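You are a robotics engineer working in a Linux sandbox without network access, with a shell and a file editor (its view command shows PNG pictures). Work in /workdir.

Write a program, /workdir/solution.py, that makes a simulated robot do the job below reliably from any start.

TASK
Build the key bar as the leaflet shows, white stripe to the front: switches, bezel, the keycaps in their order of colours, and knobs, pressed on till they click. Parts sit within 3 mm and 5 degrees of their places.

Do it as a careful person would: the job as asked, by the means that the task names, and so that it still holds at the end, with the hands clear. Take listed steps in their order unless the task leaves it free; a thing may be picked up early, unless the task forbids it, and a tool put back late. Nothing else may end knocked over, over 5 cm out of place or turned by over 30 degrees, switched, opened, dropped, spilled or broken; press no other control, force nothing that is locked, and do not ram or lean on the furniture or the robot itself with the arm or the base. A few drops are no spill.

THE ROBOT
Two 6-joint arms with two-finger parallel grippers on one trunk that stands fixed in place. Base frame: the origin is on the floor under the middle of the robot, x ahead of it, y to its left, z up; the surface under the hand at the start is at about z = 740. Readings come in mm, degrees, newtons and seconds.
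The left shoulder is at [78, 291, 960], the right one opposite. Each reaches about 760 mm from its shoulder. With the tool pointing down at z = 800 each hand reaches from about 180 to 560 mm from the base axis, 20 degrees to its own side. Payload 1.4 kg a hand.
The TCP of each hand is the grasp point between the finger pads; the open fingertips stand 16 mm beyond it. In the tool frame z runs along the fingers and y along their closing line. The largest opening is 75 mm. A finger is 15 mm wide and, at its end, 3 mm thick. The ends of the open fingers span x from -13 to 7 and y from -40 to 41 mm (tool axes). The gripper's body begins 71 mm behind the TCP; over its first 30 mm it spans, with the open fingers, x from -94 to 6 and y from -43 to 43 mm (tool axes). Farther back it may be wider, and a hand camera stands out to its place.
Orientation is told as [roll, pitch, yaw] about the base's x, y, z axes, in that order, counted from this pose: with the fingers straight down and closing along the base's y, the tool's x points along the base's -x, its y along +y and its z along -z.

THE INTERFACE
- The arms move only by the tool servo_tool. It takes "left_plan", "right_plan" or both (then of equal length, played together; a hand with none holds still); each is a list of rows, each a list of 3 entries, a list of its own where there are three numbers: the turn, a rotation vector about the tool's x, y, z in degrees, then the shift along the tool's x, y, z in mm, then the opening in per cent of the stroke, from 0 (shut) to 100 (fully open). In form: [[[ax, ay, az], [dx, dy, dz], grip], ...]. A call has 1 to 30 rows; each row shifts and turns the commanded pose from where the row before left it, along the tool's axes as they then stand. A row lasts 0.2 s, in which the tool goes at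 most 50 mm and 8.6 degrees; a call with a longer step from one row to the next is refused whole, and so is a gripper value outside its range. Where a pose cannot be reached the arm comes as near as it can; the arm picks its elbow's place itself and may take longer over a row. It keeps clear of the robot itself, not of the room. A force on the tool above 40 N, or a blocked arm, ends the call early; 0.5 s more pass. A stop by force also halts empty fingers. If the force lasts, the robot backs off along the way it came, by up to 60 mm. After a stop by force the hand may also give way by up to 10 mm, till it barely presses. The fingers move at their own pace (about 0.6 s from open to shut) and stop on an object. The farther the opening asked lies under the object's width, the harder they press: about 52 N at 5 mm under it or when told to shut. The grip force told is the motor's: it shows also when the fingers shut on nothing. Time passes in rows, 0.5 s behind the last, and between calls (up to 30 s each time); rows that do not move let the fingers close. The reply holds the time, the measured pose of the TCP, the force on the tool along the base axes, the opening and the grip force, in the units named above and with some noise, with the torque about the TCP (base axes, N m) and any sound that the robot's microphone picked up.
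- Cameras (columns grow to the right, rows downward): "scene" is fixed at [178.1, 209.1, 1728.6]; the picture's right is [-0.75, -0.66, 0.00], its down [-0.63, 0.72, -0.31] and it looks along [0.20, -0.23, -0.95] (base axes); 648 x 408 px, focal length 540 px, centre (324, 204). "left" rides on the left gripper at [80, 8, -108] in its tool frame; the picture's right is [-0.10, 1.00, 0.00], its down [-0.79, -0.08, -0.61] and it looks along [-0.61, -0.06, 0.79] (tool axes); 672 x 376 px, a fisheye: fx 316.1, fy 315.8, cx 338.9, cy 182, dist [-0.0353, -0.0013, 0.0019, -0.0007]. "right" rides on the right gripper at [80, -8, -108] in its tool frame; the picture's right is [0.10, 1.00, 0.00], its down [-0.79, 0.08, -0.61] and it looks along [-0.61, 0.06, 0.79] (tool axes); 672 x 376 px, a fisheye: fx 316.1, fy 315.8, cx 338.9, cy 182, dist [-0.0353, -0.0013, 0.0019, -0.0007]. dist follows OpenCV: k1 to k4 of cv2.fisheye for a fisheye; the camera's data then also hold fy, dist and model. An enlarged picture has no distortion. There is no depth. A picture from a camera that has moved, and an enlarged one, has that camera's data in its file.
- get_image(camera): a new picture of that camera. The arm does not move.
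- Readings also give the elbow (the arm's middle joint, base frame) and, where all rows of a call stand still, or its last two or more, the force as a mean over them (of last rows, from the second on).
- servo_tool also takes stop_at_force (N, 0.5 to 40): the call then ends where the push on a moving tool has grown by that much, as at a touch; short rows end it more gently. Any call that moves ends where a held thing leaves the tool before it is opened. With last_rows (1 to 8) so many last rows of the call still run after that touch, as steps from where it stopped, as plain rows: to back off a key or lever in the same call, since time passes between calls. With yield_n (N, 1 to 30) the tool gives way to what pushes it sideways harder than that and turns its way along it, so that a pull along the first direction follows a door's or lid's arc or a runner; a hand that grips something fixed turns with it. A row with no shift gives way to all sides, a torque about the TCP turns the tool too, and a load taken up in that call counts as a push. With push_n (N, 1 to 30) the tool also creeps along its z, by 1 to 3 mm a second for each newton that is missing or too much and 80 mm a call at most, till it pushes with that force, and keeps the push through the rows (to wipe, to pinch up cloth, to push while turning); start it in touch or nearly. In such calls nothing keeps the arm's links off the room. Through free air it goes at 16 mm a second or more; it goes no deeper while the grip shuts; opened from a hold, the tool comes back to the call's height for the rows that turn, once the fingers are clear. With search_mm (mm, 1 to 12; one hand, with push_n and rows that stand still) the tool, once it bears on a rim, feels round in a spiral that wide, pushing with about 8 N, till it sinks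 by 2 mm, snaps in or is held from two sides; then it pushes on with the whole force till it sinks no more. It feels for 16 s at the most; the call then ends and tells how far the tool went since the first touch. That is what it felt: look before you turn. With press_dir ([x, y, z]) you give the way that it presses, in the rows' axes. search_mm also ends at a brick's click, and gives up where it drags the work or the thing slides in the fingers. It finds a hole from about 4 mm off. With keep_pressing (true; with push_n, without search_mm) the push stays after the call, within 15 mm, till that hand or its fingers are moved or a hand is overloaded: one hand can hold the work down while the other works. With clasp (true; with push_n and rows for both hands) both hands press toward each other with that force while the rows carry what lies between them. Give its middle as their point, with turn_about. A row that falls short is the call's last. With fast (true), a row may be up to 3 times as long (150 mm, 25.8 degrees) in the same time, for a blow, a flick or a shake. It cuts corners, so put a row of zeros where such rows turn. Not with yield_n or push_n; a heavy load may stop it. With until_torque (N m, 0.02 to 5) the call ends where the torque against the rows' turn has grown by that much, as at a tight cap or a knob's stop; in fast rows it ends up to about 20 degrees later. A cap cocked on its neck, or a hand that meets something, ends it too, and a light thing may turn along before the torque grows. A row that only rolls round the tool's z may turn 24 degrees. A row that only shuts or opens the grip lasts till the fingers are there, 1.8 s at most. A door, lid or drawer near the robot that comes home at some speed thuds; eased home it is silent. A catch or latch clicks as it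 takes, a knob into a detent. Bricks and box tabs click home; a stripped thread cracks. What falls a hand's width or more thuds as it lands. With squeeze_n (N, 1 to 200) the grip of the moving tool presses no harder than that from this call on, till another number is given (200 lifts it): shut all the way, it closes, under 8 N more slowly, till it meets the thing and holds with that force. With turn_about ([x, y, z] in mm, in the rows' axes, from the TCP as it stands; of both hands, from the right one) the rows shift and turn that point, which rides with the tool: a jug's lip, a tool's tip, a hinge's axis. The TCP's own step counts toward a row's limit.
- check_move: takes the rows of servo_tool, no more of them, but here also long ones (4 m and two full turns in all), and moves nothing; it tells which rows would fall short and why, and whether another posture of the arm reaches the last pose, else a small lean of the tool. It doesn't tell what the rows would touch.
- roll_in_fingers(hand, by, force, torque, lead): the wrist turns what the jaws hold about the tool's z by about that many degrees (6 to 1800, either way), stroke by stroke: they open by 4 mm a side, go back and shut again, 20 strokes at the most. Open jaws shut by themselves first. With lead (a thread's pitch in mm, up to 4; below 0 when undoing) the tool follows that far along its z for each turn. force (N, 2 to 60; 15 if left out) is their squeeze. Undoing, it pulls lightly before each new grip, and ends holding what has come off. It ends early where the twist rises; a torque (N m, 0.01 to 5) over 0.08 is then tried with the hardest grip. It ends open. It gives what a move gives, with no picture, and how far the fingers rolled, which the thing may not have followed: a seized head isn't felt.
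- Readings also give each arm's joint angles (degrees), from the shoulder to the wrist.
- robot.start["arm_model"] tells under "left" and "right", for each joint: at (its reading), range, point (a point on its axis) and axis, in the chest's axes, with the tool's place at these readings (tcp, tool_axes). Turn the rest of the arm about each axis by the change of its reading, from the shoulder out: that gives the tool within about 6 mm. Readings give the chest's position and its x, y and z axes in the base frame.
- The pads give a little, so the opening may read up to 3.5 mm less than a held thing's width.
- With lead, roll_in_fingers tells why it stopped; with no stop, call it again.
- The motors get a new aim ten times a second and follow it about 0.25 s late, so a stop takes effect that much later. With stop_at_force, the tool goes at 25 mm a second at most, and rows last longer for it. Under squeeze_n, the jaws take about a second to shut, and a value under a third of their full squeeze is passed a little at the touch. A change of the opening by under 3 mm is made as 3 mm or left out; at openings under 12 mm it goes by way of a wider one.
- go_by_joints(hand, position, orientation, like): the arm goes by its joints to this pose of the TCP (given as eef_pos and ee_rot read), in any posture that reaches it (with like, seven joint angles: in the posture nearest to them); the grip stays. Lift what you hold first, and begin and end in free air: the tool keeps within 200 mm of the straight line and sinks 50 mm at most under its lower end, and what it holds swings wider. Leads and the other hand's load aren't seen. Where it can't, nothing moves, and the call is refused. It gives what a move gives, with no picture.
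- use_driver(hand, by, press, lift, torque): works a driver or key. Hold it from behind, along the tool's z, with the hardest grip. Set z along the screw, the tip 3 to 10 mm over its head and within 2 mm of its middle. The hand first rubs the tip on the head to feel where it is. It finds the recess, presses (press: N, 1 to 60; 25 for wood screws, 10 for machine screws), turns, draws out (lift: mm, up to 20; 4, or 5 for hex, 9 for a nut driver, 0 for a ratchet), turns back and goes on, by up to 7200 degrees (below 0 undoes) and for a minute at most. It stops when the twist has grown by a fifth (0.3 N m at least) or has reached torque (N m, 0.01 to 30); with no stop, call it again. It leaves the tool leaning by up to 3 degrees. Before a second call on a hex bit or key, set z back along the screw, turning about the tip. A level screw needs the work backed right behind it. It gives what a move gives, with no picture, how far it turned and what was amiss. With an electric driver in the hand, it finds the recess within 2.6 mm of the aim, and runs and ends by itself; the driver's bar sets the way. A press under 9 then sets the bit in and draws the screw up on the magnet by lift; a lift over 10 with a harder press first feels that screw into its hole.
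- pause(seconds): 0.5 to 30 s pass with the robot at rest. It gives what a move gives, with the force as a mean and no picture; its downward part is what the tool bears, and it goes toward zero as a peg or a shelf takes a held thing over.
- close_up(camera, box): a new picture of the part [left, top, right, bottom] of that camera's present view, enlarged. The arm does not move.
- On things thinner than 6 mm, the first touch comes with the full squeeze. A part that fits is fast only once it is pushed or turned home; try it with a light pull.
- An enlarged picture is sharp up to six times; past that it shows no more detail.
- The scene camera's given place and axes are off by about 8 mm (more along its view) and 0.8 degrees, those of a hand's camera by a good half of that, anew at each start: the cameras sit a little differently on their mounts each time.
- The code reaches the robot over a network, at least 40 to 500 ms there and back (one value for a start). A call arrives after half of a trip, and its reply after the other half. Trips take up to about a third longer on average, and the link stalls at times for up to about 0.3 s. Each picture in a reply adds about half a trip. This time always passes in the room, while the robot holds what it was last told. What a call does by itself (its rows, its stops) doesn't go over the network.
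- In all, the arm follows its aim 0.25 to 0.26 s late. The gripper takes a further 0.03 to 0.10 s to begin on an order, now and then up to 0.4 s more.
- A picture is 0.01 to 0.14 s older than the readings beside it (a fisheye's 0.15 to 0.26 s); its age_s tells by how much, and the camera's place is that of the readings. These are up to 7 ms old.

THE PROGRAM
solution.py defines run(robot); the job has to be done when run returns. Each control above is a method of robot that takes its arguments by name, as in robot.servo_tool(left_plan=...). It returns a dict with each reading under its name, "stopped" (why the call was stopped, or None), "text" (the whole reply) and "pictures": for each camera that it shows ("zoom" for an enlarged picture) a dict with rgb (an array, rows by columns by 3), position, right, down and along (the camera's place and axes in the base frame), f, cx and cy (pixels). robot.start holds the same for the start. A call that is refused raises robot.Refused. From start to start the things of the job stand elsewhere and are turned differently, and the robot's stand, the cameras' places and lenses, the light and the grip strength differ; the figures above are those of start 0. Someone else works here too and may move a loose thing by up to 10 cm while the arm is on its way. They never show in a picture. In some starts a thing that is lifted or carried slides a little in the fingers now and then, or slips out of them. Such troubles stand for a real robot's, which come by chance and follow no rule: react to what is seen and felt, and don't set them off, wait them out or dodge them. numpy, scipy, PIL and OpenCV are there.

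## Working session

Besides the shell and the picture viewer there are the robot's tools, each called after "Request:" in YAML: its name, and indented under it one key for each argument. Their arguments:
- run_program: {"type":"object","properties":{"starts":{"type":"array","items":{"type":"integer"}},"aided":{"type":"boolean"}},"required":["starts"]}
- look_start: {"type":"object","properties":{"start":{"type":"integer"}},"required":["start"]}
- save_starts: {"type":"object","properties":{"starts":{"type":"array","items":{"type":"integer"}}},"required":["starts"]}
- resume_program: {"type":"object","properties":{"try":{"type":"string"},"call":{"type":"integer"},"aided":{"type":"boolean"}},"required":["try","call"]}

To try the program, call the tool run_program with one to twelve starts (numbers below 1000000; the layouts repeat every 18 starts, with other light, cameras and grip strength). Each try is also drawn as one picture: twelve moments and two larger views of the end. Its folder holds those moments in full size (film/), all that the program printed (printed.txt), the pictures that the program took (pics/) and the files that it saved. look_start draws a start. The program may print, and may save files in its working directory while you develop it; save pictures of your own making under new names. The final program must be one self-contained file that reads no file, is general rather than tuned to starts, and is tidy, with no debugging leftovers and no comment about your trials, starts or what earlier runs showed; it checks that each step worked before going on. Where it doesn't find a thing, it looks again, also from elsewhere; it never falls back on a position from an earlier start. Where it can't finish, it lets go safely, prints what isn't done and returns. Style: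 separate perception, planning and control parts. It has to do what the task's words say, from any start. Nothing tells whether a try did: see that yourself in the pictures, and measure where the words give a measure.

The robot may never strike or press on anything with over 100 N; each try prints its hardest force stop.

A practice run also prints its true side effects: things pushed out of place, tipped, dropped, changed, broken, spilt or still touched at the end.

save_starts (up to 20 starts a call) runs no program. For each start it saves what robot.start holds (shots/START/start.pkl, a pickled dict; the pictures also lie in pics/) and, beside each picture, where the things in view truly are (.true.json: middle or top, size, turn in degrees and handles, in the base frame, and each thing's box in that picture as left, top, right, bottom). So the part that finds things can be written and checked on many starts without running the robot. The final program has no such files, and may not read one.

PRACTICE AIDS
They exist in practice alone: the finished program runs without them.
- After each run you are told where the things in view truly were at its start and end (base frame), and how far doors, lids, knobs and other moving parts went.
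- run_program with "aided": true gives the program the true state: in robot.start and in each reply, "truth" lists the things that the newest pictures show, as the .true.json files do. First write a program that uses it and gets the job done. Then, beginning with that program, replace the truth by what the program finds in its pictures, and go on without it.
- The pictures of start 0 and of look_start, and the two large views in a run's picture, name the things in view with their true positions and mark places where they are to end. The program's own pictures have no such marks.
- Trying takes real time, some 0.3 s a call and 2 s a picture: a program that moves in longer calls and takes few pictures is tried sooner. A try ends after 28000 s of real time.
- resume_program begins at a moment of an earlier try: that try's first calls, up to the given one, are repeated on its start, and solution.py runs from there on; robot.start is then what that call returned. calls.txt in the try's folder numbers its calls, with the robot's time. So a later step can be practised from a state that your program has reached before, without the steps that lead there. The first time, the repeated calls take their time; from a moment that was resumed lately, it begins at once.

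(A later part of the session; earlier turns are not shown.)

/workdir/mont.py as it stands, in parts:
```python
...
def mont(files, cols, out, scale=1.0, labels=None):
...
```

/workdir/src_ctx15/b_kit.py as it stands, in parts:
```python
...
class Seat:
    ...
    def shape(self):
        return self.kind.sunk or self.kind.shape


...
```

Request:
run_program:
  starts: [204,205,206,207,208,209,210,211,212,213,214,215]

```text
start 204: the program ran to its end; ended at 776 s after 583 calls; force stops 0; side effects: none; picture: runs/067_start204/film.png
truly, at the start (base frame, mm): key bar case middle [588.0, -38.0, 758.0], turned -7.0 degrees; wooden bezel middle [647.0, 121.0, 756.0], turned -70.0 degrees; key switch middle [517.0, 239.0, 755.0], turned -123.0 degrees; key switch middle [498.0, 209.0, 755.0], turned -123.0 degrees; key switch middle [478.0, 179.0, 755.0], turned -123.0 degrees; key switch middle [549.0, 218.0, 755.0], turned -123.0 degrees; key switch middle [530.0, 188.0, 755.0], turned -123.0 degrees; key switch middle [510.0, 158.0, 755.0], turned -123.0 degrees; red keycap middle [559.0, -124.0, 746.0], turned 49.0 degrees; orange keycap middle [405.0, -143.0, 746.0], turned -87.0 degrees; yellow keycap middle [420.0, -73.0, 746.0], turned 74.0 degrees; green keycap middle [545.0, -209.0, 746.0], turned -82.0 degrees; blue keycap middle [486.0, -177.0, 746.0], turned -88.0 degrees; white keycap middle [541.0, -164.0, 746.0], turned -99.0 degrees; black volume knob middle [681.0, -110.0, 748.0], turned -109.0 degrees; black volume knob middle [669.0, -156.0, 748.0], turned -103.0 degrees
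truly, at the end (base frame, mm): key bar case middle [384.0, 10.0, 758.0], turned -90.0 degrees; wooden bezel middle [384.0, 10.0, 763.0], turned -90.0 degrees; key switch middle [384.0, 19.0, 763.0], turned 90.0 degrees; key switch middle [384.0, 38.0, 763.0], turned 90.0 degrees; key switch middle [384.0, 58.0, 763.0], turned -180.0 degrees; key switch middle [384.0, -38.0, 763.0], turned 91.0 degrees; key switch middle [384.0, -19.0, 763.0], turned 90.0 degrees; key switch middle [384.0, 0.0, 763.0], turned 90.0 degrees; red keycap middle [384.0, 58.0, 773.0], turned 91.0 degrees; orange keycap middle [384.0, 38.0, 773.0], turned 0.0 degrees; yellow keycap middle [384.0, 19.0, 773.0], turned -180.0 degrees; green keycap middle [384.0, 0.0, 773.0], turned 90.0 degrees; blue keycap middle [384.0, -19.0, 773.0], turned 0.0 degrees; white keycap middle [384.0, -38.0, 773.0], turned -90.0 degrees; black volume knob middle [385.0, -70.0, 775.0], turned 61.0 degrees; black volume knob middle [384.0, 90.0, 775.0], turned -14.0 degrees
The key bar is built.

start 205: the program ran to its end; ended at 856 s after 574 calls; force stops 0; side effects: none; picture: runs/067_start205/film.png
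truly, at the start (base frame, mm): key bar case middle [323.0, 235.0, 758.0], turned -91.0 degrees; wooden bezel middle [555.0, 299.0, 756.0], turned -96.0 degrees; key switch middle [423.0, 344.0, 755.0], turned -100.0 degrees; key switch middle [417.0, 308.0, 755.0], turned -100.0 degrees; key switch middle [396.0, 242.0, 748.0], turned -3.0 degrees; key switch middle [460.0, 338.0, 755.0], turned -100.0 degrees; key switch middle [454.0, 302.0, 755.0], turned -100.0 degrees; key switch middle [448.0, 267.0, 755.0], turned -100.0 degrees; red keycap middle [481.0, 34.0, 746.0], turned -82.0 degrees; orange keycap middle [561.0, -36.0, 746.0], turned -82.0 degrees; yellow keycap middle [512.0, -46.0, 746.0], turned -65.0 degrees; green keycap middle [529.0, 20.0, 746.0], turned -125.0 degrees; blue keycap middle [314.0, 38.0, 746.0], turned 27.0 degrees; white keycap middle [442.0, -157.0, 746.0], turned -108.0 degrees; black volume knob middle [418.0, 37.0, 748.0], turned -74.0 degrees; black volume knob middle [640.0, -91.0, 748.0], turned -103.0 degrees
truly, at the end (base frame, mm): key bar case middle [323.0, 236.0, 758.0], turned -91.0 degrees; wooden bezel middle [323.0, 235.0, 763.0], turned -91.0 degrees; key switch middle [323.0, 264.0, 763.0], turned 179.0 degrees; key switch middle [323.0, 283.0, 763.0], turned 179.0 degrees; key switch middle [322.0, 188.0, 763.0], turned -91.0 degrees; key switch middle [323.0, 226.0, 763.0], turned 179.0 degrees; key switch middle [323.0, 245.0, 763.0], turned -2.0 degrees; key switch middle [322.0, 207.0, 763.0], turned -90.0 degrees; red keycap middle [323.0, 283.0, 773.0], turned -91.0 degrees; orange keycap middle [323.0, 264.0, 773.0], turned -1.0 degrees; yellow keycap middle [323.0, 245.0, 773.0], turned -1.0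 degrees; green keycap middle [323.0, 226.0, 773.0], turned -1.0 degrees; blue keycap middle [322.0, 207.0, 773.0], turned -90.0 degrees; white keycap middle [322.0, 188.0, 773.0], turned -91.0 degrees; black volume knob middle [324.0, 315.0, 775.0], turned -119.0 degrees; black volume knob middle [322.0, 156.0, 775.0], turned 143.0 degrees
Setback: the switch is not where it was.
The key bar is built.

start 206: the program ran to its end; ended at 1072 s after 702 calls; force stops 0; side effects: none; picture: runs/067_start206/film.png
truly, at the start (base frame, mm): key bar case middle [523.0, -30.0, 758.0], turned 25.0 degrees; wooden bezel middle [627.0, 217.0, 756.0], turned -97.0 degrees; key switch middle [380.0, 156.0, 755.0], turned -88.0 degrees; key switch middle [381.0, 120.0, 755.0], turned -88.0 degrees; key switch middle [383.0, 84.0, 755.0], turned -88.0 degrees; key switch middle [418.0, 157.0, 755.0], turned -88.0 degrees; key switch middle [419.0, 121.0, 755.0], turned -88.0 degrees; key switch middle [420.0, 85.0, 755.0], turned -88.0 degrees; red keycap middle [396.0, -195.0, 746.0], turned -77.0 degrees; orange keycap middle [525.0, -279.0, 746.0], turned -13.0 degrees; yellow keycap middle [527.0, -126.0, 746.0], turned -125.0 degrees; green keycap middle [589.0, -194.0, 746.0], turned -83.0 degrees; blue keycap middle [425.0, -150.0, 746.0], turned -125.0 degrees; white keycap middle [583.0, -252.0, 746.0], turned -111.0 degrees; black volume knob middle [593.0, -148.0, 748.0], turned -143.0 degrees; black volume knob middle [613.0, -295.0, 748.0], turned 6.0 degrees
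truly, at the end (base frame, mm): key bar case middle [487.0, 170.0, 758.0], turned -90.0 degrees; wooden bezel middle [487.0, 170.0, 763.0], turned -90.0 degrees; key switch middle [488.0, 198.0, 763.0], turned -90.0 degrees; key switch middle [487.0, 141.0, 763.0], turned -91.0 degrees; key switch middle [487.0, 179.0, 763.0], turned -90.0 degrees; key switch middle [487.0, 160.0, 763.0], turned -90.0 degrees; key switch middle [488.0, 217.0, 763.0], turned -90.0 degrees; key switch middle [487.0, 122.0, 763.0], turned 89.0 degrees; red keycap middle [488.0, 217.0, 773.0], turned 90.0 degrees; orange keycap middle [488.0, 198.0, 773.0], turned 180.0 degrees; yellow keycap middle [487.0, 179.0, 773.0], turned 180.0 degrees; green keycap middle [487.0, 160.0, 773.0], turned 179.0 degrees; blue keycap middle [487.0, 141.0, 773.0], turned 180.0 degrees; white keycap middle [487.0, 122.0, 773.0], turned 180.0 degrees; black volume knob middle [488.0, 250.0, 775.0], turned -52.0 degrees; black volume knob middle [487.0, 90.0, 775.0], turned -178.0 degrees
Setback: the red keycap is not where it was.
The key bar is built.

start 207: the program ran to its end; ended at 1087 s after 725 calls; force stops 0; side effects: none; picture: runs/067_start207/film.png
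truly, at the start (base frame, mm): key bar case middle [688.0, -256.0, 758.0], turned 92.0 degrees; wooden bezel middle [737.0, 25.0, 756.0], turned -96.0 degrees; key switch middle [496.0, 60.0, 755.0], turned -82.0 degrees; key switch middle [501.0, 24.0, 755.0], turned -82.0 degrees; key switch middle [473.0, -6.0, 748.0], turned 79.0 degrees; key switch middle [533.0, 65.0, 755.0], turned -82.0 degrees; key switch middle [538.0, 30.0, 755.0], turned -82.0 degrees; key switch middle [543.0, -6.0, 755.0], turned -82.0 degrees; red keycap middle [379.0, -248.0, 746.0], turned -87.0 degrees; orange keycap middle [445.0, -280.0, 746.0], turned -118.0 degrees; yellow keycap middle [482.0, -112.0, 746.0], turned -80.0 degrees; green keycap middle [519.0, -204.0, 746.0], turned 99.0 degrees; blue keycap middle [415.0, -88.0, 746.0], turned -75.0 degrees; white keycap middle [453.0, -217.0, 746.0], turned -67.0 degrees; black volume knob middle [582.0, -230.0, 748.0], turned -125.0 degrees; black volume knob middle [582.0, -294.0, 748.0], turned -63.0 degrees
truly, at the end (base frame, mm): key bar case middle [411.0, -83.0, 758.0], turned -90.0 degrees; wooden bezel middle [411.0, -82.0, 763.0], turned -90.0 degrees; key switch middle [411.0, -35.0, 763.0], turned -90.0 degrees; key switch middle [411.0, -54.0, 763.0], turned -90.0 degrees; key switch middle [411.0, -130.0, 763.0], turned -90.0 degrees; key switch middle [411.0, -73.0, 763.0], turned -180.0 degrees; key switch middle [411.0, -92.0, 763.0], turned -180.0 degrees; key switch middle [411.0, -111.0, 763.0], turned -180.0 degrees; red keycap middle [411.0, -35.0, 773.0], turned -2.0 degrees; orange keycap middle [411.0, -54.0, 773.0], turned 1.0 degrees; yellow keycap middle [411.0, -73.0, 773.0], turned -89.0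 degrees; green keycap middle [411.0, -92.0, 773.0], turned -89.0 degrees; blue keycap middle [411.0, -111.0, 773.0], turned 1.0 degrees; white keycap middle [411.0, -130.0, 773.0], turned 91.0 degrees; black volume knob middle [411.0, -163.0, 775.0], turned 56.0 degrees; black volume knob middle [411.0, -3.0, 775.0], turned -61.0 degrees
Setback: the fingers did not come round the bezel.
The key bar is built.

start 208: the program ran to its end; ended at 769 s after 538 calls; force stops 0; side effects: none; picture: runs/067_start208/film.png
truly, at the start (base frame, mm): key bar case middle [475.0, 155.0, 758.0], turned 159.0 degrees; wooden bezel middle [660.0, 362.0, 756.0], turned -96.0 degrees; key switch middle [548.0, 429.0, 755.0], turned -125.0 degrees; key switch middle [528.0, 400.0, 755.0], turned -125.0 degrees; key switch middle [507.0, 370.0, 755.0], turned -125.0 degrees; key switch middle [579.0, 408.0, 755.0], turned -125.0 degrees; key switch middle [559.0, 378.0, 755.0], turned -125.0 degrees; key switch middle [539.0, 348.0, 755.0], turned -125.0 degrees; red keycap middle [505.0, 33.0, 746.0], turned -69.0 degrees; orange keycap middle [586.0, -48.0, 746.0], turned -127.0 degrees; yellow keycap middle [409.0, 53.0, 746.0], turned -73.0 degrees; green keycap middle [528.0, -42.0, 746.0], turned -87.0 degrees; blue keycap middle [465.0, -28.0, 746.0], turned -72.0 degrees; white keycap middle [382.0, -3.0, 746.0], turned 97.0 degrees; black volume knob middle [631.0, 13.0, 748.0], turned -83.0 degrees; black volume knob middle [640.0, -79.0, 748.0], turned -113.0 degrees
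truly, at the end (base frame, mm): key bar case middle [405.0, 204.0, 758.0], turned -90.0 degrees; wooden bezel middle [405.0, 204.0, 763.0], turned -90.0 degrees; key switch middle [405.0, 194.0, 763.0], turned 180.0 degrees; key switch middle [405.0, 232.0, 763.0], turned -180.0 degrees; key switch middle [405.0, 252.0, 763.0], turned 0.0 degrees; red keycap middle [405.0, 252.0, 773.0], turned 180.0 degrees; orange keycap middle [405.0, 232.0, 773.0], turned -90.0 degrees; yellow keycap middle [405.0, 213.0, 773.0], turned -90.0 degrees; green keycap middle [405.0, 194.0, 773.0], turned -179.0 degrees; blue keycap middle [405.0, 175.0, 773.0], turned -180.0 degrees; white keycap middle [404.0, 156.0, 773.0], turned 0.0 degrees; black volume knob middle [404.0, 124.0, 775.0], turned -148.0 degrees; black volume knob middle [405.0, 284.0, 775.0], turned -51.0 degrees; black knurled nut middle [526.0, -552.0, 876.0], turned -90.0 degrees; blue hold-down bar middle [526.0, -552.0, 861.0], turned -90.0 degrees; hard disk middle [526.0, -486.0, 804.0], turned -90.0 degrees
The key bar is built.

start 209: the program ran to its end; ended at 996 s after 583 calls; force stops 0; side effects: none; picture: runs/067_start209/film.png
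truly, at the start (base frame, mm): key bar case middle [453.0, 18.0, 758.0], turned -117.0 degrees; wooden bezel middle [620.0, 131.0, 756.0], turned -93.0 degrees; key switch middle [423.0, 248.0, 755.0], turned -98.0 degrees; key switch middle [418.0, 213.0, 755.0], turned -98.0 degrees; key switch middle [413.0, 177.0, 755.0], turned -98.0 degrees; key switch middle [461.0, 243.0, 755.0], turned -98.0 degrees; key switch middle [455.0, 207.0, 755.0], turned -98.0 degrees; key switch middle [450.0, 172.0, 755.0], turned -98.0 degrees; red keycap middle [308.0, -234.0, 746.0], turned -116.0 degrees; orange keycap middle [546.0, -176.0, 746.0], turned -159.0 degrees; yellow keycap middle [426.0, -127.0, 746.0], turned 126.0 degrees; green keycap middle [343.0, -111.0, 746.0], turned -112.0 degrees; blue keycap middle [304.0, -54.0, 746.0], turned -97.0 degrees; white keycap middle [303.0, -181.0, 746.0], turned -108.0 degrees; black volume knob middle [569.0, -78.0, 748.0], turned -63.0 degrees; black volume knob middle [503.0, -122.0, 748.0], turned 69.0 degrees
truly, at the end (base frame, mm): key bar case middle [365.0, 66.0, 758.0], turned -89.0 degrees; wooden bezel middle [365.0, 66.0, 763.0], turned -89.0 degrees; key switch middle [365.0, 95.0, 763.0], turned -89.0 degrees; key switch middle [365.0, 56.0, 763.0], turned -178.0 degrees; key switch middle [366.0, 18.0, 763.0], turned -180.0 degrees; key switch middle [365.0, 75.0, 763.0], turned -89.0 degrees; key switch middle [365.0, 37.0, 763.0], turned -89.0 degrees; key switch middle [364.0, 114.0, 763.0], turned -89.0 degrees; orange keycap middle [365.0, 95.0, 773.0], turned -89.0 degrees; yellow keycap middle [365.0, 75.0, 773.0], turned -89.0 degrees; green keycap middle [365.0, 56.0, 773.0], turned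 1.0 degrees; blue keycap middle [365.0, 37.0, 773.0], turned -179.0 degrees; white keycap middle [366.0, 18.0, 773.0], turned -88.0 degrees; black volume knob middle [366.0, -14.0, 775.0], turned 18.0 degrees; black volume knob middle [364.0, 146.0, 775.0], turned -53.0 degrees; black thumb nut middle [336.0, 445.0, 747.0], turned -90.0 degrees
Setback: the case does not lie as it should.
Setback: the knob cannot be taken as planned.
Setback: the knob cannot be taken as planned.
The key bar is built.

start 210: the program ran to its end; ended at 950 s after 692 calls; force stops 0; side effects: none; picture: runs/067_start210/film.png
truly, at the start (base frame, mm): key bar case middle [499.0, -40.0, 758.0], turned 49.0 degrees; wooden bezel middle [675.0, 41.0, 756.0], turned -95.0 degrees; key switch middle [450.0, 158.0, 755.0], turned -74.0 degrees; key switch middle [459.0, 123.0, 755.0], turned -74.0 degrees; key switch middle [469.0, 89.0, 755.0], turned -74.0 degrees; key switch middle [486.0, 168.0, 755.0], turned -74.0 degrees; key switch middle [496.0, 134.0, 755.0], turned -74.0 degrees; key switch middle [506.0, 99.0, 755.0], turned -74.0 degrees; red keycap middle [464.0, -170.0, 746.0], turned 127.0 degrees; orange keycap middle [630.0, -210.0, 746.0], turned 120.0 degrees; yellow keycap middle [627.0, -261.0, 746.0], turned -102.0 degrees; green keycap middle [616.0, -319.0, 746.0], turned -92.0 degrees; blue keycap middle [537.0, -280.0, 746.0], turned -108.0 degrees; white keycap middle [496.0, -292.0, 746.0], turned -52.0 degrees; black volume knob middle [586.0, -257.0, 748.0], turned -84.0 degrees; black volume knob middle [507.0, -180.0, 748.0], turned -88.0 degrees
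truly, at the end (base frame, mm): key bar case middle [393.0, 5.0, 758.0], turned -90.0 degrees; wooden bezel middle [392.0, 5.0, 763.0], turned -90.0 degrees; key switch middle [393.0, 52.0, 763.0], turned -90.0 degrees; key switch middle [393.0, 14.0, 763.0], turned -90.0 degrees; key switch middle [393.0, -5.0, 763.0], turned -90.0 degrees; key switch middle [393.0, 33.0, 763.0], turned -90.0 degrees; key switch middle [393.0, -24.0, 763.0], turned -90.0 degrees; key switch middle [393.0, -43.0, 763.0], turned -91.0 degrees; red keycap middle [393.0, 52.0, 773.0], turned 90.0 degrees; orange keycap middle [393.0, 33.0, 773.0], turned 90.0 degrees; yellow keycap middle [393.0, 14.0, 773.0], turned 0.0 degrees; green keycap middle [393.0, -5.0, 773.0], turned 0.0 degrees; blue keycap middle [393.0, -24.0, 773.0], turned -90.0 degrees; white keycap middle [393.0, -43.0, 773.0], turned 90.0 degrees; black volume knob middle [392.0, -75.0, 775.0], turned 0.0 degrees; black volume knob middle [393.0, 85.0, 775.0], turned -148.0 degrees
Setback: the knob is not where it was.
The key bar is built.

start 211: the program ran to its end; ended at 767 s after 584 calls; force stops 0; side effects: none; picture: runs/067_start211/film.png
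truly, at the start (base frame, mm): key bar case middle [451.0, 96.0, 758.0], turned -96.0 degrees; wooden bezel middle [610.0, 143.0, 756.0], turned -68.0 degrees; key switch middle [393.0, 313.0, 755.0], turned -81.0 degrees; key switch middle [399.0, 278.0, 755.0], turned -81.0 degrees; key switch middle [414.0, 211.0, 748.0], turned -92.0 degrees; key switch middle [430.0, 319.0, 755.0], turned -81.0 degrees; key switch middle [436.0, 284.0, 755.0], turned -81.0 degrees; key switch middle [442.0, 248.0, 755.0], turned -81.0 degrees; red keycap middle [523.0, -82.0, 746.0], turned -116.0 degrees; orange keycap middle [562.0, -159.0, 746.0], turned 120.0 degrees; yellow keycap middle [459.0, -60.0, 746.0], turned -80.0 degrees; green keycap middle [464.0, -132.0, 746.0], turned -87.0 degrees; blue keycap middle [349.0, -4.0, 746.0], turned -84.0 degrees; white keycap middle [518.0, -183.0, 746.0], turned -88.0 degrees; black volume knob middle [569.0, -66.0, 748.0], turned -118.0 degrees; black volume knob middle [656.0, -74.0, 748.0], turned -82.0 degrees
truly, at the end (base frame, mm): key bar case middle [396.0, 11.0, 758.0], turned -90.0 degrees; wooden bezel middle [396.0, 11.0, 763.0], turned -90.0 degrees; key switch middle [397.0, 40.0, 763.0], turned -90.0 degrees; key switch middle [397.0, 59.0, 763.0], turned -90.0 degrees; key switch middle [396.0, -37.0, 763.0], turned 90.0 degrees; key switch middle [396.0, 2.0, 763.0], turned -90.0 degrees; key switch middle [396.0, 21.0, 763.0], turned -90.0 degrees; key switch middle [396.0, -17.0, 763.0], turned -90.0 degrees; red keycap middle [397.0, 59.0, 773.0], turned 0.0 degrees; orange keycap middle [397.0, 40.0, 773.0], turned 90.0 degrees; yellow keycap middle [396.0, 21.0, 773.0], turned -91.0 degrees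; green keycap middle [396.0, 2.0, 773.0], turned 0.0 degrees; blue keycap middle [396.0, -17.0, 773.0], turned 0.0 degrees; white keycap middle [396.0, -37.0, 773.0], turned -90.0 degrees; black volume knob middle [397.0, 91.0, 775.0], turned -51.0 degrees; black volume knob middle [396.0, -69.0, 775.0], turned 86.0 degrees
Setback: the switch cannot be set down as planned.
The key bar is built.

start 212: the program ran to its end; ended at 801 s after 525 calls; force stops 0; side effects: none; picture: runs/067_start212/film.png
truly, at the start (base frame, mm): key bar case middle [416.0, 41.0, 758.0], turned 83.0 degrees; wooden bezel middle [547.0, 247.0, 756.0], turned -77.0 degrees; key switch middle [306.0, 181.0, 755.0], turned -101.0 degrees; key switch middle [300.0, 146.0, 755.0], turned -101.0 degrees; key switch middle [293.0, 111.0, 755.0], turned -101.0 degrees; key switch middle [344.0, 174.0, 755.0], turned -101.0 degrees; key switch middle [337.0, 139.0, 755.0], turned -101.0 degrees; key switch middle [330.0, 104.0, 755.0], turned -101.0 degrees; red keycap middle [493.0, -238.0, 746.0], turned -67.0 degrees; orange keycap middle [522.0, -127.0, 746.0], turned 160.0 degrees; yellow keycap middle [447.0, -104.0, 746.0], turned -96.0 degrees; green keycap middle [352.0, -68.0, 746.0], turned -58.0 degrees; blue keycap middle [495.0, -10.0, 746.0], turned -43.0 degrees; white keycap middle [305.0, -89.0, 746.0], turned -70.0 degrees; black volume knob middle [594.0, -36.0, 748.0], turned 101.0 degrees; black volume knob middle [509.0, -199.0, 748.0], turned -88.0 degrees
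truly, at the end (base frame, mm): key bar case middle [366.0, -53.0, 758.0], turned -90.0 degrees; wooden bezel middle [367.0, -53.0, 763.0], turned 90.0 degrees; key switch middle [367.0, -6.0, 763.0], turned -90.0 degrees; key switch middle [367.0, -25.0, 763.0], turned 180.0 degrees; key switch middle [366.0, -63.0, 763.0], turned -1.0 degrees; key switch middle [366.0, -44.0, 763.0], turned -91.0 degrees; key switch middle [366.0, -101.0, 763.0], turned 180.0 degrees; key switch middle [366.0, -82.0, 763.0], turned -1.0 degrees; red keycap middle [367.0, -6.0, 773.0], turned 90.0 degrees; orange keycap middle [367.0, -25.0, 773.0], turned 180.0 degrees; yellow keycap middle [366.0, -44.0, 773.0], turned 0.0 degrees; green keycap middle [366.0, -63.0, 773.0], turned 0.0 degrees; blue keycap middle [366.0, -82.0, 773.0], turned 91.0 degrees; white keycap middle [366.0, -101.0, 773.0], turned 0.0 degrees; black volume knob middle [366.0, -133.0, 775.0], turned -117.0 degrees; black volume knob middle [367.0, 27.0, 775.0], turned 79.0 degrees
The key bar is built.

start 213: the program ran to its end; ended at 641 s after 500 calls; force stops 0; side effects: none; picture: runs/067_start213/film.png
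truly, at the start (base frame, mm): key bar case middle [525.0, -119.0, 758.0], turned -90.0 degrees; wooden bezel middle [523.0, 247.0, 756.0], turned -78.0 degrees; key switch middle [375.0, 319.0, 755.0], turned -102.0 degrees; key switch middle [368.0, 284.0, 755.0], turned -102.0 degrees; key switch middle [360.0, 249.0, 755.0], turned -102.0 degrees; key switch middle [412.0, 311.0, 755.0], turned -102.0 degrees; key switch middle [405.0, 276.0, 755.0], turned -102.0 degrees; key switch middle [397.0, 241.0, 755.0], turned -102.0 degrees; red keycap middle [274.0, -110.0, 746.0], turned -72.0 degrees; orange keycap middle [331.0, -177.0, 746.0], turned -81.0 degrees; yellow keycap middle [274.0, -27.0, 746.0], turned -95.0 degrees; green keycap middle [365.0, -43.0, 746.0], turned -63.0 degrees; blue keycap middle [382.0, -163.0, 746.0], turned -89.0 degrees; white keycap middle [441.0, -266.0, 746.0], turned -93.0 degrees; black volume knob middle [448.0, -73.0, 748.0], turned -69.0 degrees; black volume knob middle [450.0, -162.0, 748.0], turned 144.0 degrees
truly, at the end (base frame, mm): key bar case middle [371.0, -9.0, 758.0], turned -90.0 degrees; wooden bezel middle [371.0, -9.0, 763.0], turned -90.0 degrees; key switch middle [370.0, 20.0, 763.0], turned -180.0 degrees; key switch middle [371.0, -37.0, 763.0], turned 180.0 degrees; key switch middle [371.0, -18.0, 763.0], turned -89.0 degrees; key switch middle [370.0, 39.0, 763.0], turned -179.0 degrees; key switch middle [371.0, -56.0, 763.0], turned -90.0 degrees; key switch middle [371.0, 1.0, 763.0], turned -179.0 degrees; red keycap middle [370.0, 39.0, 773.0], turned -89.0 degrees; orange keycap middle [370.0, 20.0, 773.0], turned 1.0 degrees; yellow keycap middle [371.0, 1.0, 773.0], turned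 -89.0 degrees; green keycap middle [371.0, -18.0, 773.0], turned 90.0 degrees; blue keycap middle [371.0, -37.0, 773.0], turned 0.0 degrees; white keycap middle [371.0, -56.0, 773.0], turned 91.0 degrees; black volume knob middle [370.0, 71.0, 775.0], turned -70.0 degrees; black volume knob middle [371.0, -89.0, 775.0], turned -51.0 degrees
The key bar is built.

start 214: the program ran to its end; ended at 967 s after 582 calls; force stops 0; side effects: none; picture: runs/067_start214/film.png
truly, at the start (base frame, mm): key bar case middle [520.0, 15.0, 758.0], turned 96.0 degrees; wooden bezel middle [619.0, 191.0, 756.0], turned -93.0 degrees; key switch middle [436.0, 258.0, 755.0], turned -108.0 degrees; key switch middle [425.0, 224.0, 755.0], turned -108.0 degrees; key switch middle [414.0, 190.0, 755.0], turned -108.0 degrees; key switch middle [472.0, 246.0, 755.0], turned -108.0 degrees; key switch middle [461.0, 212.0, 755.0], turned -108.0 degrees; key switch middle [450.0, 178.0, 755.0], turned -108.0 degrees; red keycap middle [449.0, -123.0, 746.0], turned -110.0 degrees; orange keycap middle [671.0, -150.0, 746.0], turned 89.0 degrees; yellow keycap middle [642.0, -86.0, 746.0], turned -69.0 degrees; green keycap middle [601.0, -135.0, 746.0], turned -68.0 degrees; blue keycap middle [505.0, -191.0, 746.0], turned -116.0 degrees; white keycap middle [418.0, -230.0, 746.0], turned -70.0 degrees; black volume knob middle [719.0, -149.0, 748.0], turned -110.0 degrees; black volume knob middle [591.0, -225.0, 748.0], turned -108.0 degrees
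truly, at the end (base frame, mm): key bar case middle [405.0, 29.0, 758.0], turned -90.0 degrees; wooden bezel middle [405.0, 28.0, 763.0], turned -90.0 degrees; key switch middle [405.0, 19.0, 763.0], turned 180.0 degrees; key switch middle [405.0, 38.0, 763.0], turned -90.0 degrees; key switch middle [405.0, 76.0, 763.0], turned -90.0 degrees; key switch middle [404.0, -19.0, 763.0], turned 90.0 degrees; key switch middle [404.0, 0.0, 763.0], turned -90.0 degrees; key switch middle [405.0, 57.0, 763.0], turned -90.0 degrees; red keycap middle [405.0, 76.0, 773.0], turned 0.0 degrees; orange keycap middle [405.0, 57.0, 773.0], turned -1.0 degrees; yellow keycap middle [405.0, 38.0, 773.0], turned -1.0 degrees; green keycap middle [405.0, 19.0, 773.0], turned 90.0 degrees; blue keycap middle [404.0, 0.0, 773.0], turned -91.0 degrees; white keycap middle [404.0, -19.0, 773.0], turned 89.0 degrees; black volume knob middle [404.0, -51.0, 775.0], turned 48.0 degrees; black volume knob middle [405.0, 109.0, 775.0], turned -67.0 degrees
The key bar is built.

start 215: the program ran to its end; ended at 643 s after 506 calls; force stops 0; side effects: none; picture: runs/067_start215/film.png
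truly, at the start (base frame, mm): key bar case middle [512.0, 50.0, 758.0], turned -162.0 degrees; wooden bezel middle [537.0, 264.0, 756.0], turned -99.0 degrees; key switch middle [394.0, 283.0, 755.0], turned -119.0 degrees; key switch middle [377.0, 251.0, 755.0], turned -119.0 degrees; key switch middle [359.0, 220.0, 755.0], turned -119.0 degrees; key switch middle [428.0, 264.0, 755.0], turned -119.0 degrees; key switch middle [410.0, 233.0, 755.0], turned -119.0 degrees; key switch middle [393.0, 201.0, 755.0], turned -119.0 degrees; red keycap middle [326.0, -9.0, 746.0], turned -92.0 degrees; orange keycap middle [471.0, -199.0, 746.0], turned -111.0 degrees; yellow keycap middle [418.0, -69.0, 746.0], turned -75.0 degrees; green keycap middle [496.0, -86.0, 746.0], turned 77.0 degrees; blue keycap middle [318.0, 53.0, 746.0], turned -96.0 degrees; white keycap middle [427.0, -107.0, 746.0], turned -81.0 degrees; black volume knob middle [510.0, -37.0, 748.0], turned -174.0 degrees; black volume knob middle [492.0, -139.0, 748.0], turned 106.0 degrees
truly, at the end (base frame, mm): key bar case middle [394.0, 34.0, 758.0], turned -90.0 degrees; wooden bezel middle [394.0, 34.0, 763.0], turned -91.0 degrees; key switch middle [395.0, 44.0, 763.0], turned 179.0 degrees; key switch middle [395.0, 63.0, 763.0], turned 180.0 degrees; key switch middle [394.0, 25.0, 763.0], turned 179.0 degrees; key switch middle [394.0, 6.0, 763.0], turned 179.0 degrees; key switch middle [394.0, -14.0, 763.0], turned -180.0 degrees; key switch middle [395.0, 82.0, 763.0], turned 179.0 degrees; red keycap middle [395.0, 82.0, 773.0], turned 179.0 degrees; orange keycap middle [395.0, 63.0, 773.0], turned -90.0 degrees; yellow keycap middle [395.0, 44.0, 773.0], turned 179.0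 degrees; green keycap middle [394.0, 25.0, 773.0], turned 90.0 degrees; blue keycap middle [394.0, 6.0, 773.0], turned 179.0 degrees; white keycap middle [394.0, -14.0, 773.0], turned 0.0 degrees; black volume knob middle [394.0, -46.0, 775.0], turned 135.0 degrees; black volume knob middle [395.0, 114.0, 775.0], turned 121.0 degrees
The key bar is built.
```

```bash
cd /workdir && ls runs/067_start209 && tail -22 runs/067_start209/calls.txt | cut -c1-220 && ls runs/067_start209/pics | tail -20 && cat mont.py
```

```text
calls.txt
film
film.png
pics
printed.txt
solution.py
562 965.2 s close_up
563 965.8 s close_up
564 967.3 s servo_tool
565 967.6 s close_up
566 968.3 s close_up
567 969.8 s servo_tool
568 970.1 s close_up
569 970.7 s close_up
570 972.2 s servo_tool
571 972.5 s close_up
572 973.2 s close_up
573 974.7 s servo_tool
574 975.0 s close_up
575 975.7 s close_up
576 977.8 s servo_tool
577 978.1 s close_up
578 978.7 s close_up
579 984.0 s servo_tool
580 989.1 s servo_tool
581 989.4 s close_up
582 990.1 s close_up
583 995.4 s servo_tool
623_zoom.json
623_zoom.png
624_zoom.json
624_zoom.png
626_zoom.json
626_zoom.png
627_zoom.json
627_zoom.png
629_zoom.json
629_zoom.png
630_zoom.json
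630_zoom.png
632_zoom.json
632_zoom.png
633_zoom.json
633_zoom.png
637_zoom.json
637_zoom.png
638_zoom.json
638_zoom.png
import sys, cv2, numpy as np
def mont(files, cols, out, scale=1.0, labels=None):
    ims=[cv2.imread(f) if isinstance(f,str) else f for f in files]
    h=max(i.shape[0] for i in ims); w=max(i.shape[1] for i in ims)
    rows=(len(ims)+cols-1)//cols
    M=np.zeros((rows*h,cols*w,3),np.uint8)
    for k,i in enumerate(ims):
        r,c=divmod(k,cols); M[r*h:r*h+i.shape[0],c*w:c*w+i.shape[1]]=i
        if labels: cv2.putText(M,str(labels[k]),(c*w+5,r*h+20),cv2.FONT_HERSHEY_SIMPLEX,0.6,(0,255,255),2)
    if scale!=1: M=cv2.resize(M,None,fx=scale,fy=scale,interpolation=cv2.INTER_AREA if scale<1 else cv2.INTER_CUBIC)
    cv2.imwrite(out,M)
if __name__=='__main__':
    import os
    mont(sys.argv[4:],int(sys.argv[2]),sys.argv[1],float(sys.argv[3]),labels=[os.path.basename(f)[:-4] for f in sys.argv[4:]])
```

View /workdir/runs/067_start206/film.png

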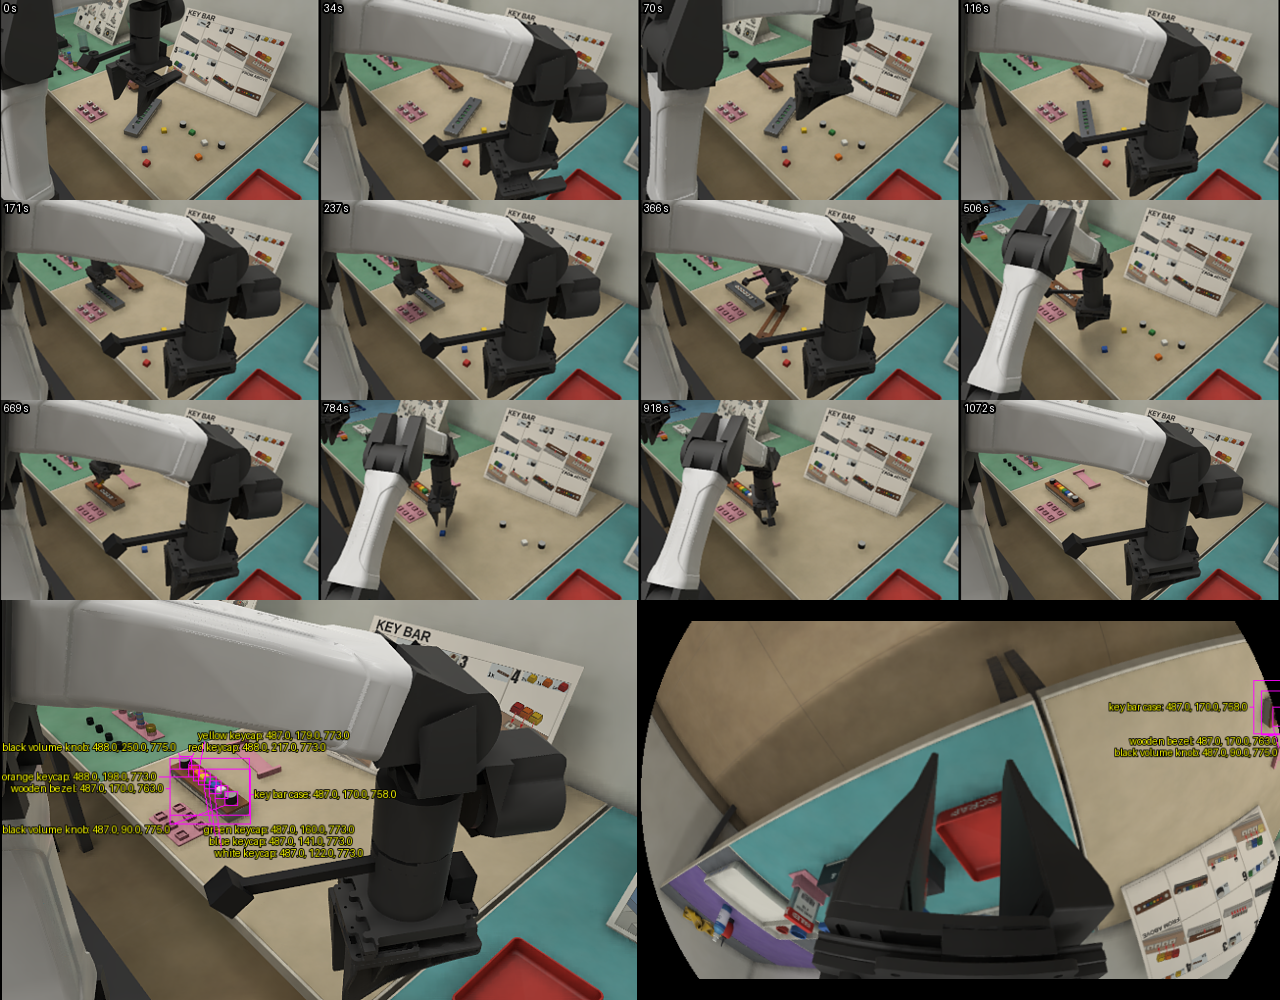

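```bash
cd /workdir && python3 - <<'EOF'
import glob,cv2
from mont import mont
ims=[];labs=[]
for s in (208,209):
    fs=sorted(glob.glob(f'runs/067_start{s}/pics/*_zoom.png'))
    for f in (fs[-16],fs[-14],fs[-8],fs[-2]):
        im=cv2.imread(f); ims.append(cv2.resize(im,(480,int(480*im.shape[0]/im.shape[1])))); labs.append(f'{s} '+f[-12:-9])
mont(ims,4,'/tmp/end.png',0.8,labs)
EOF
```

```text
(no output)
```

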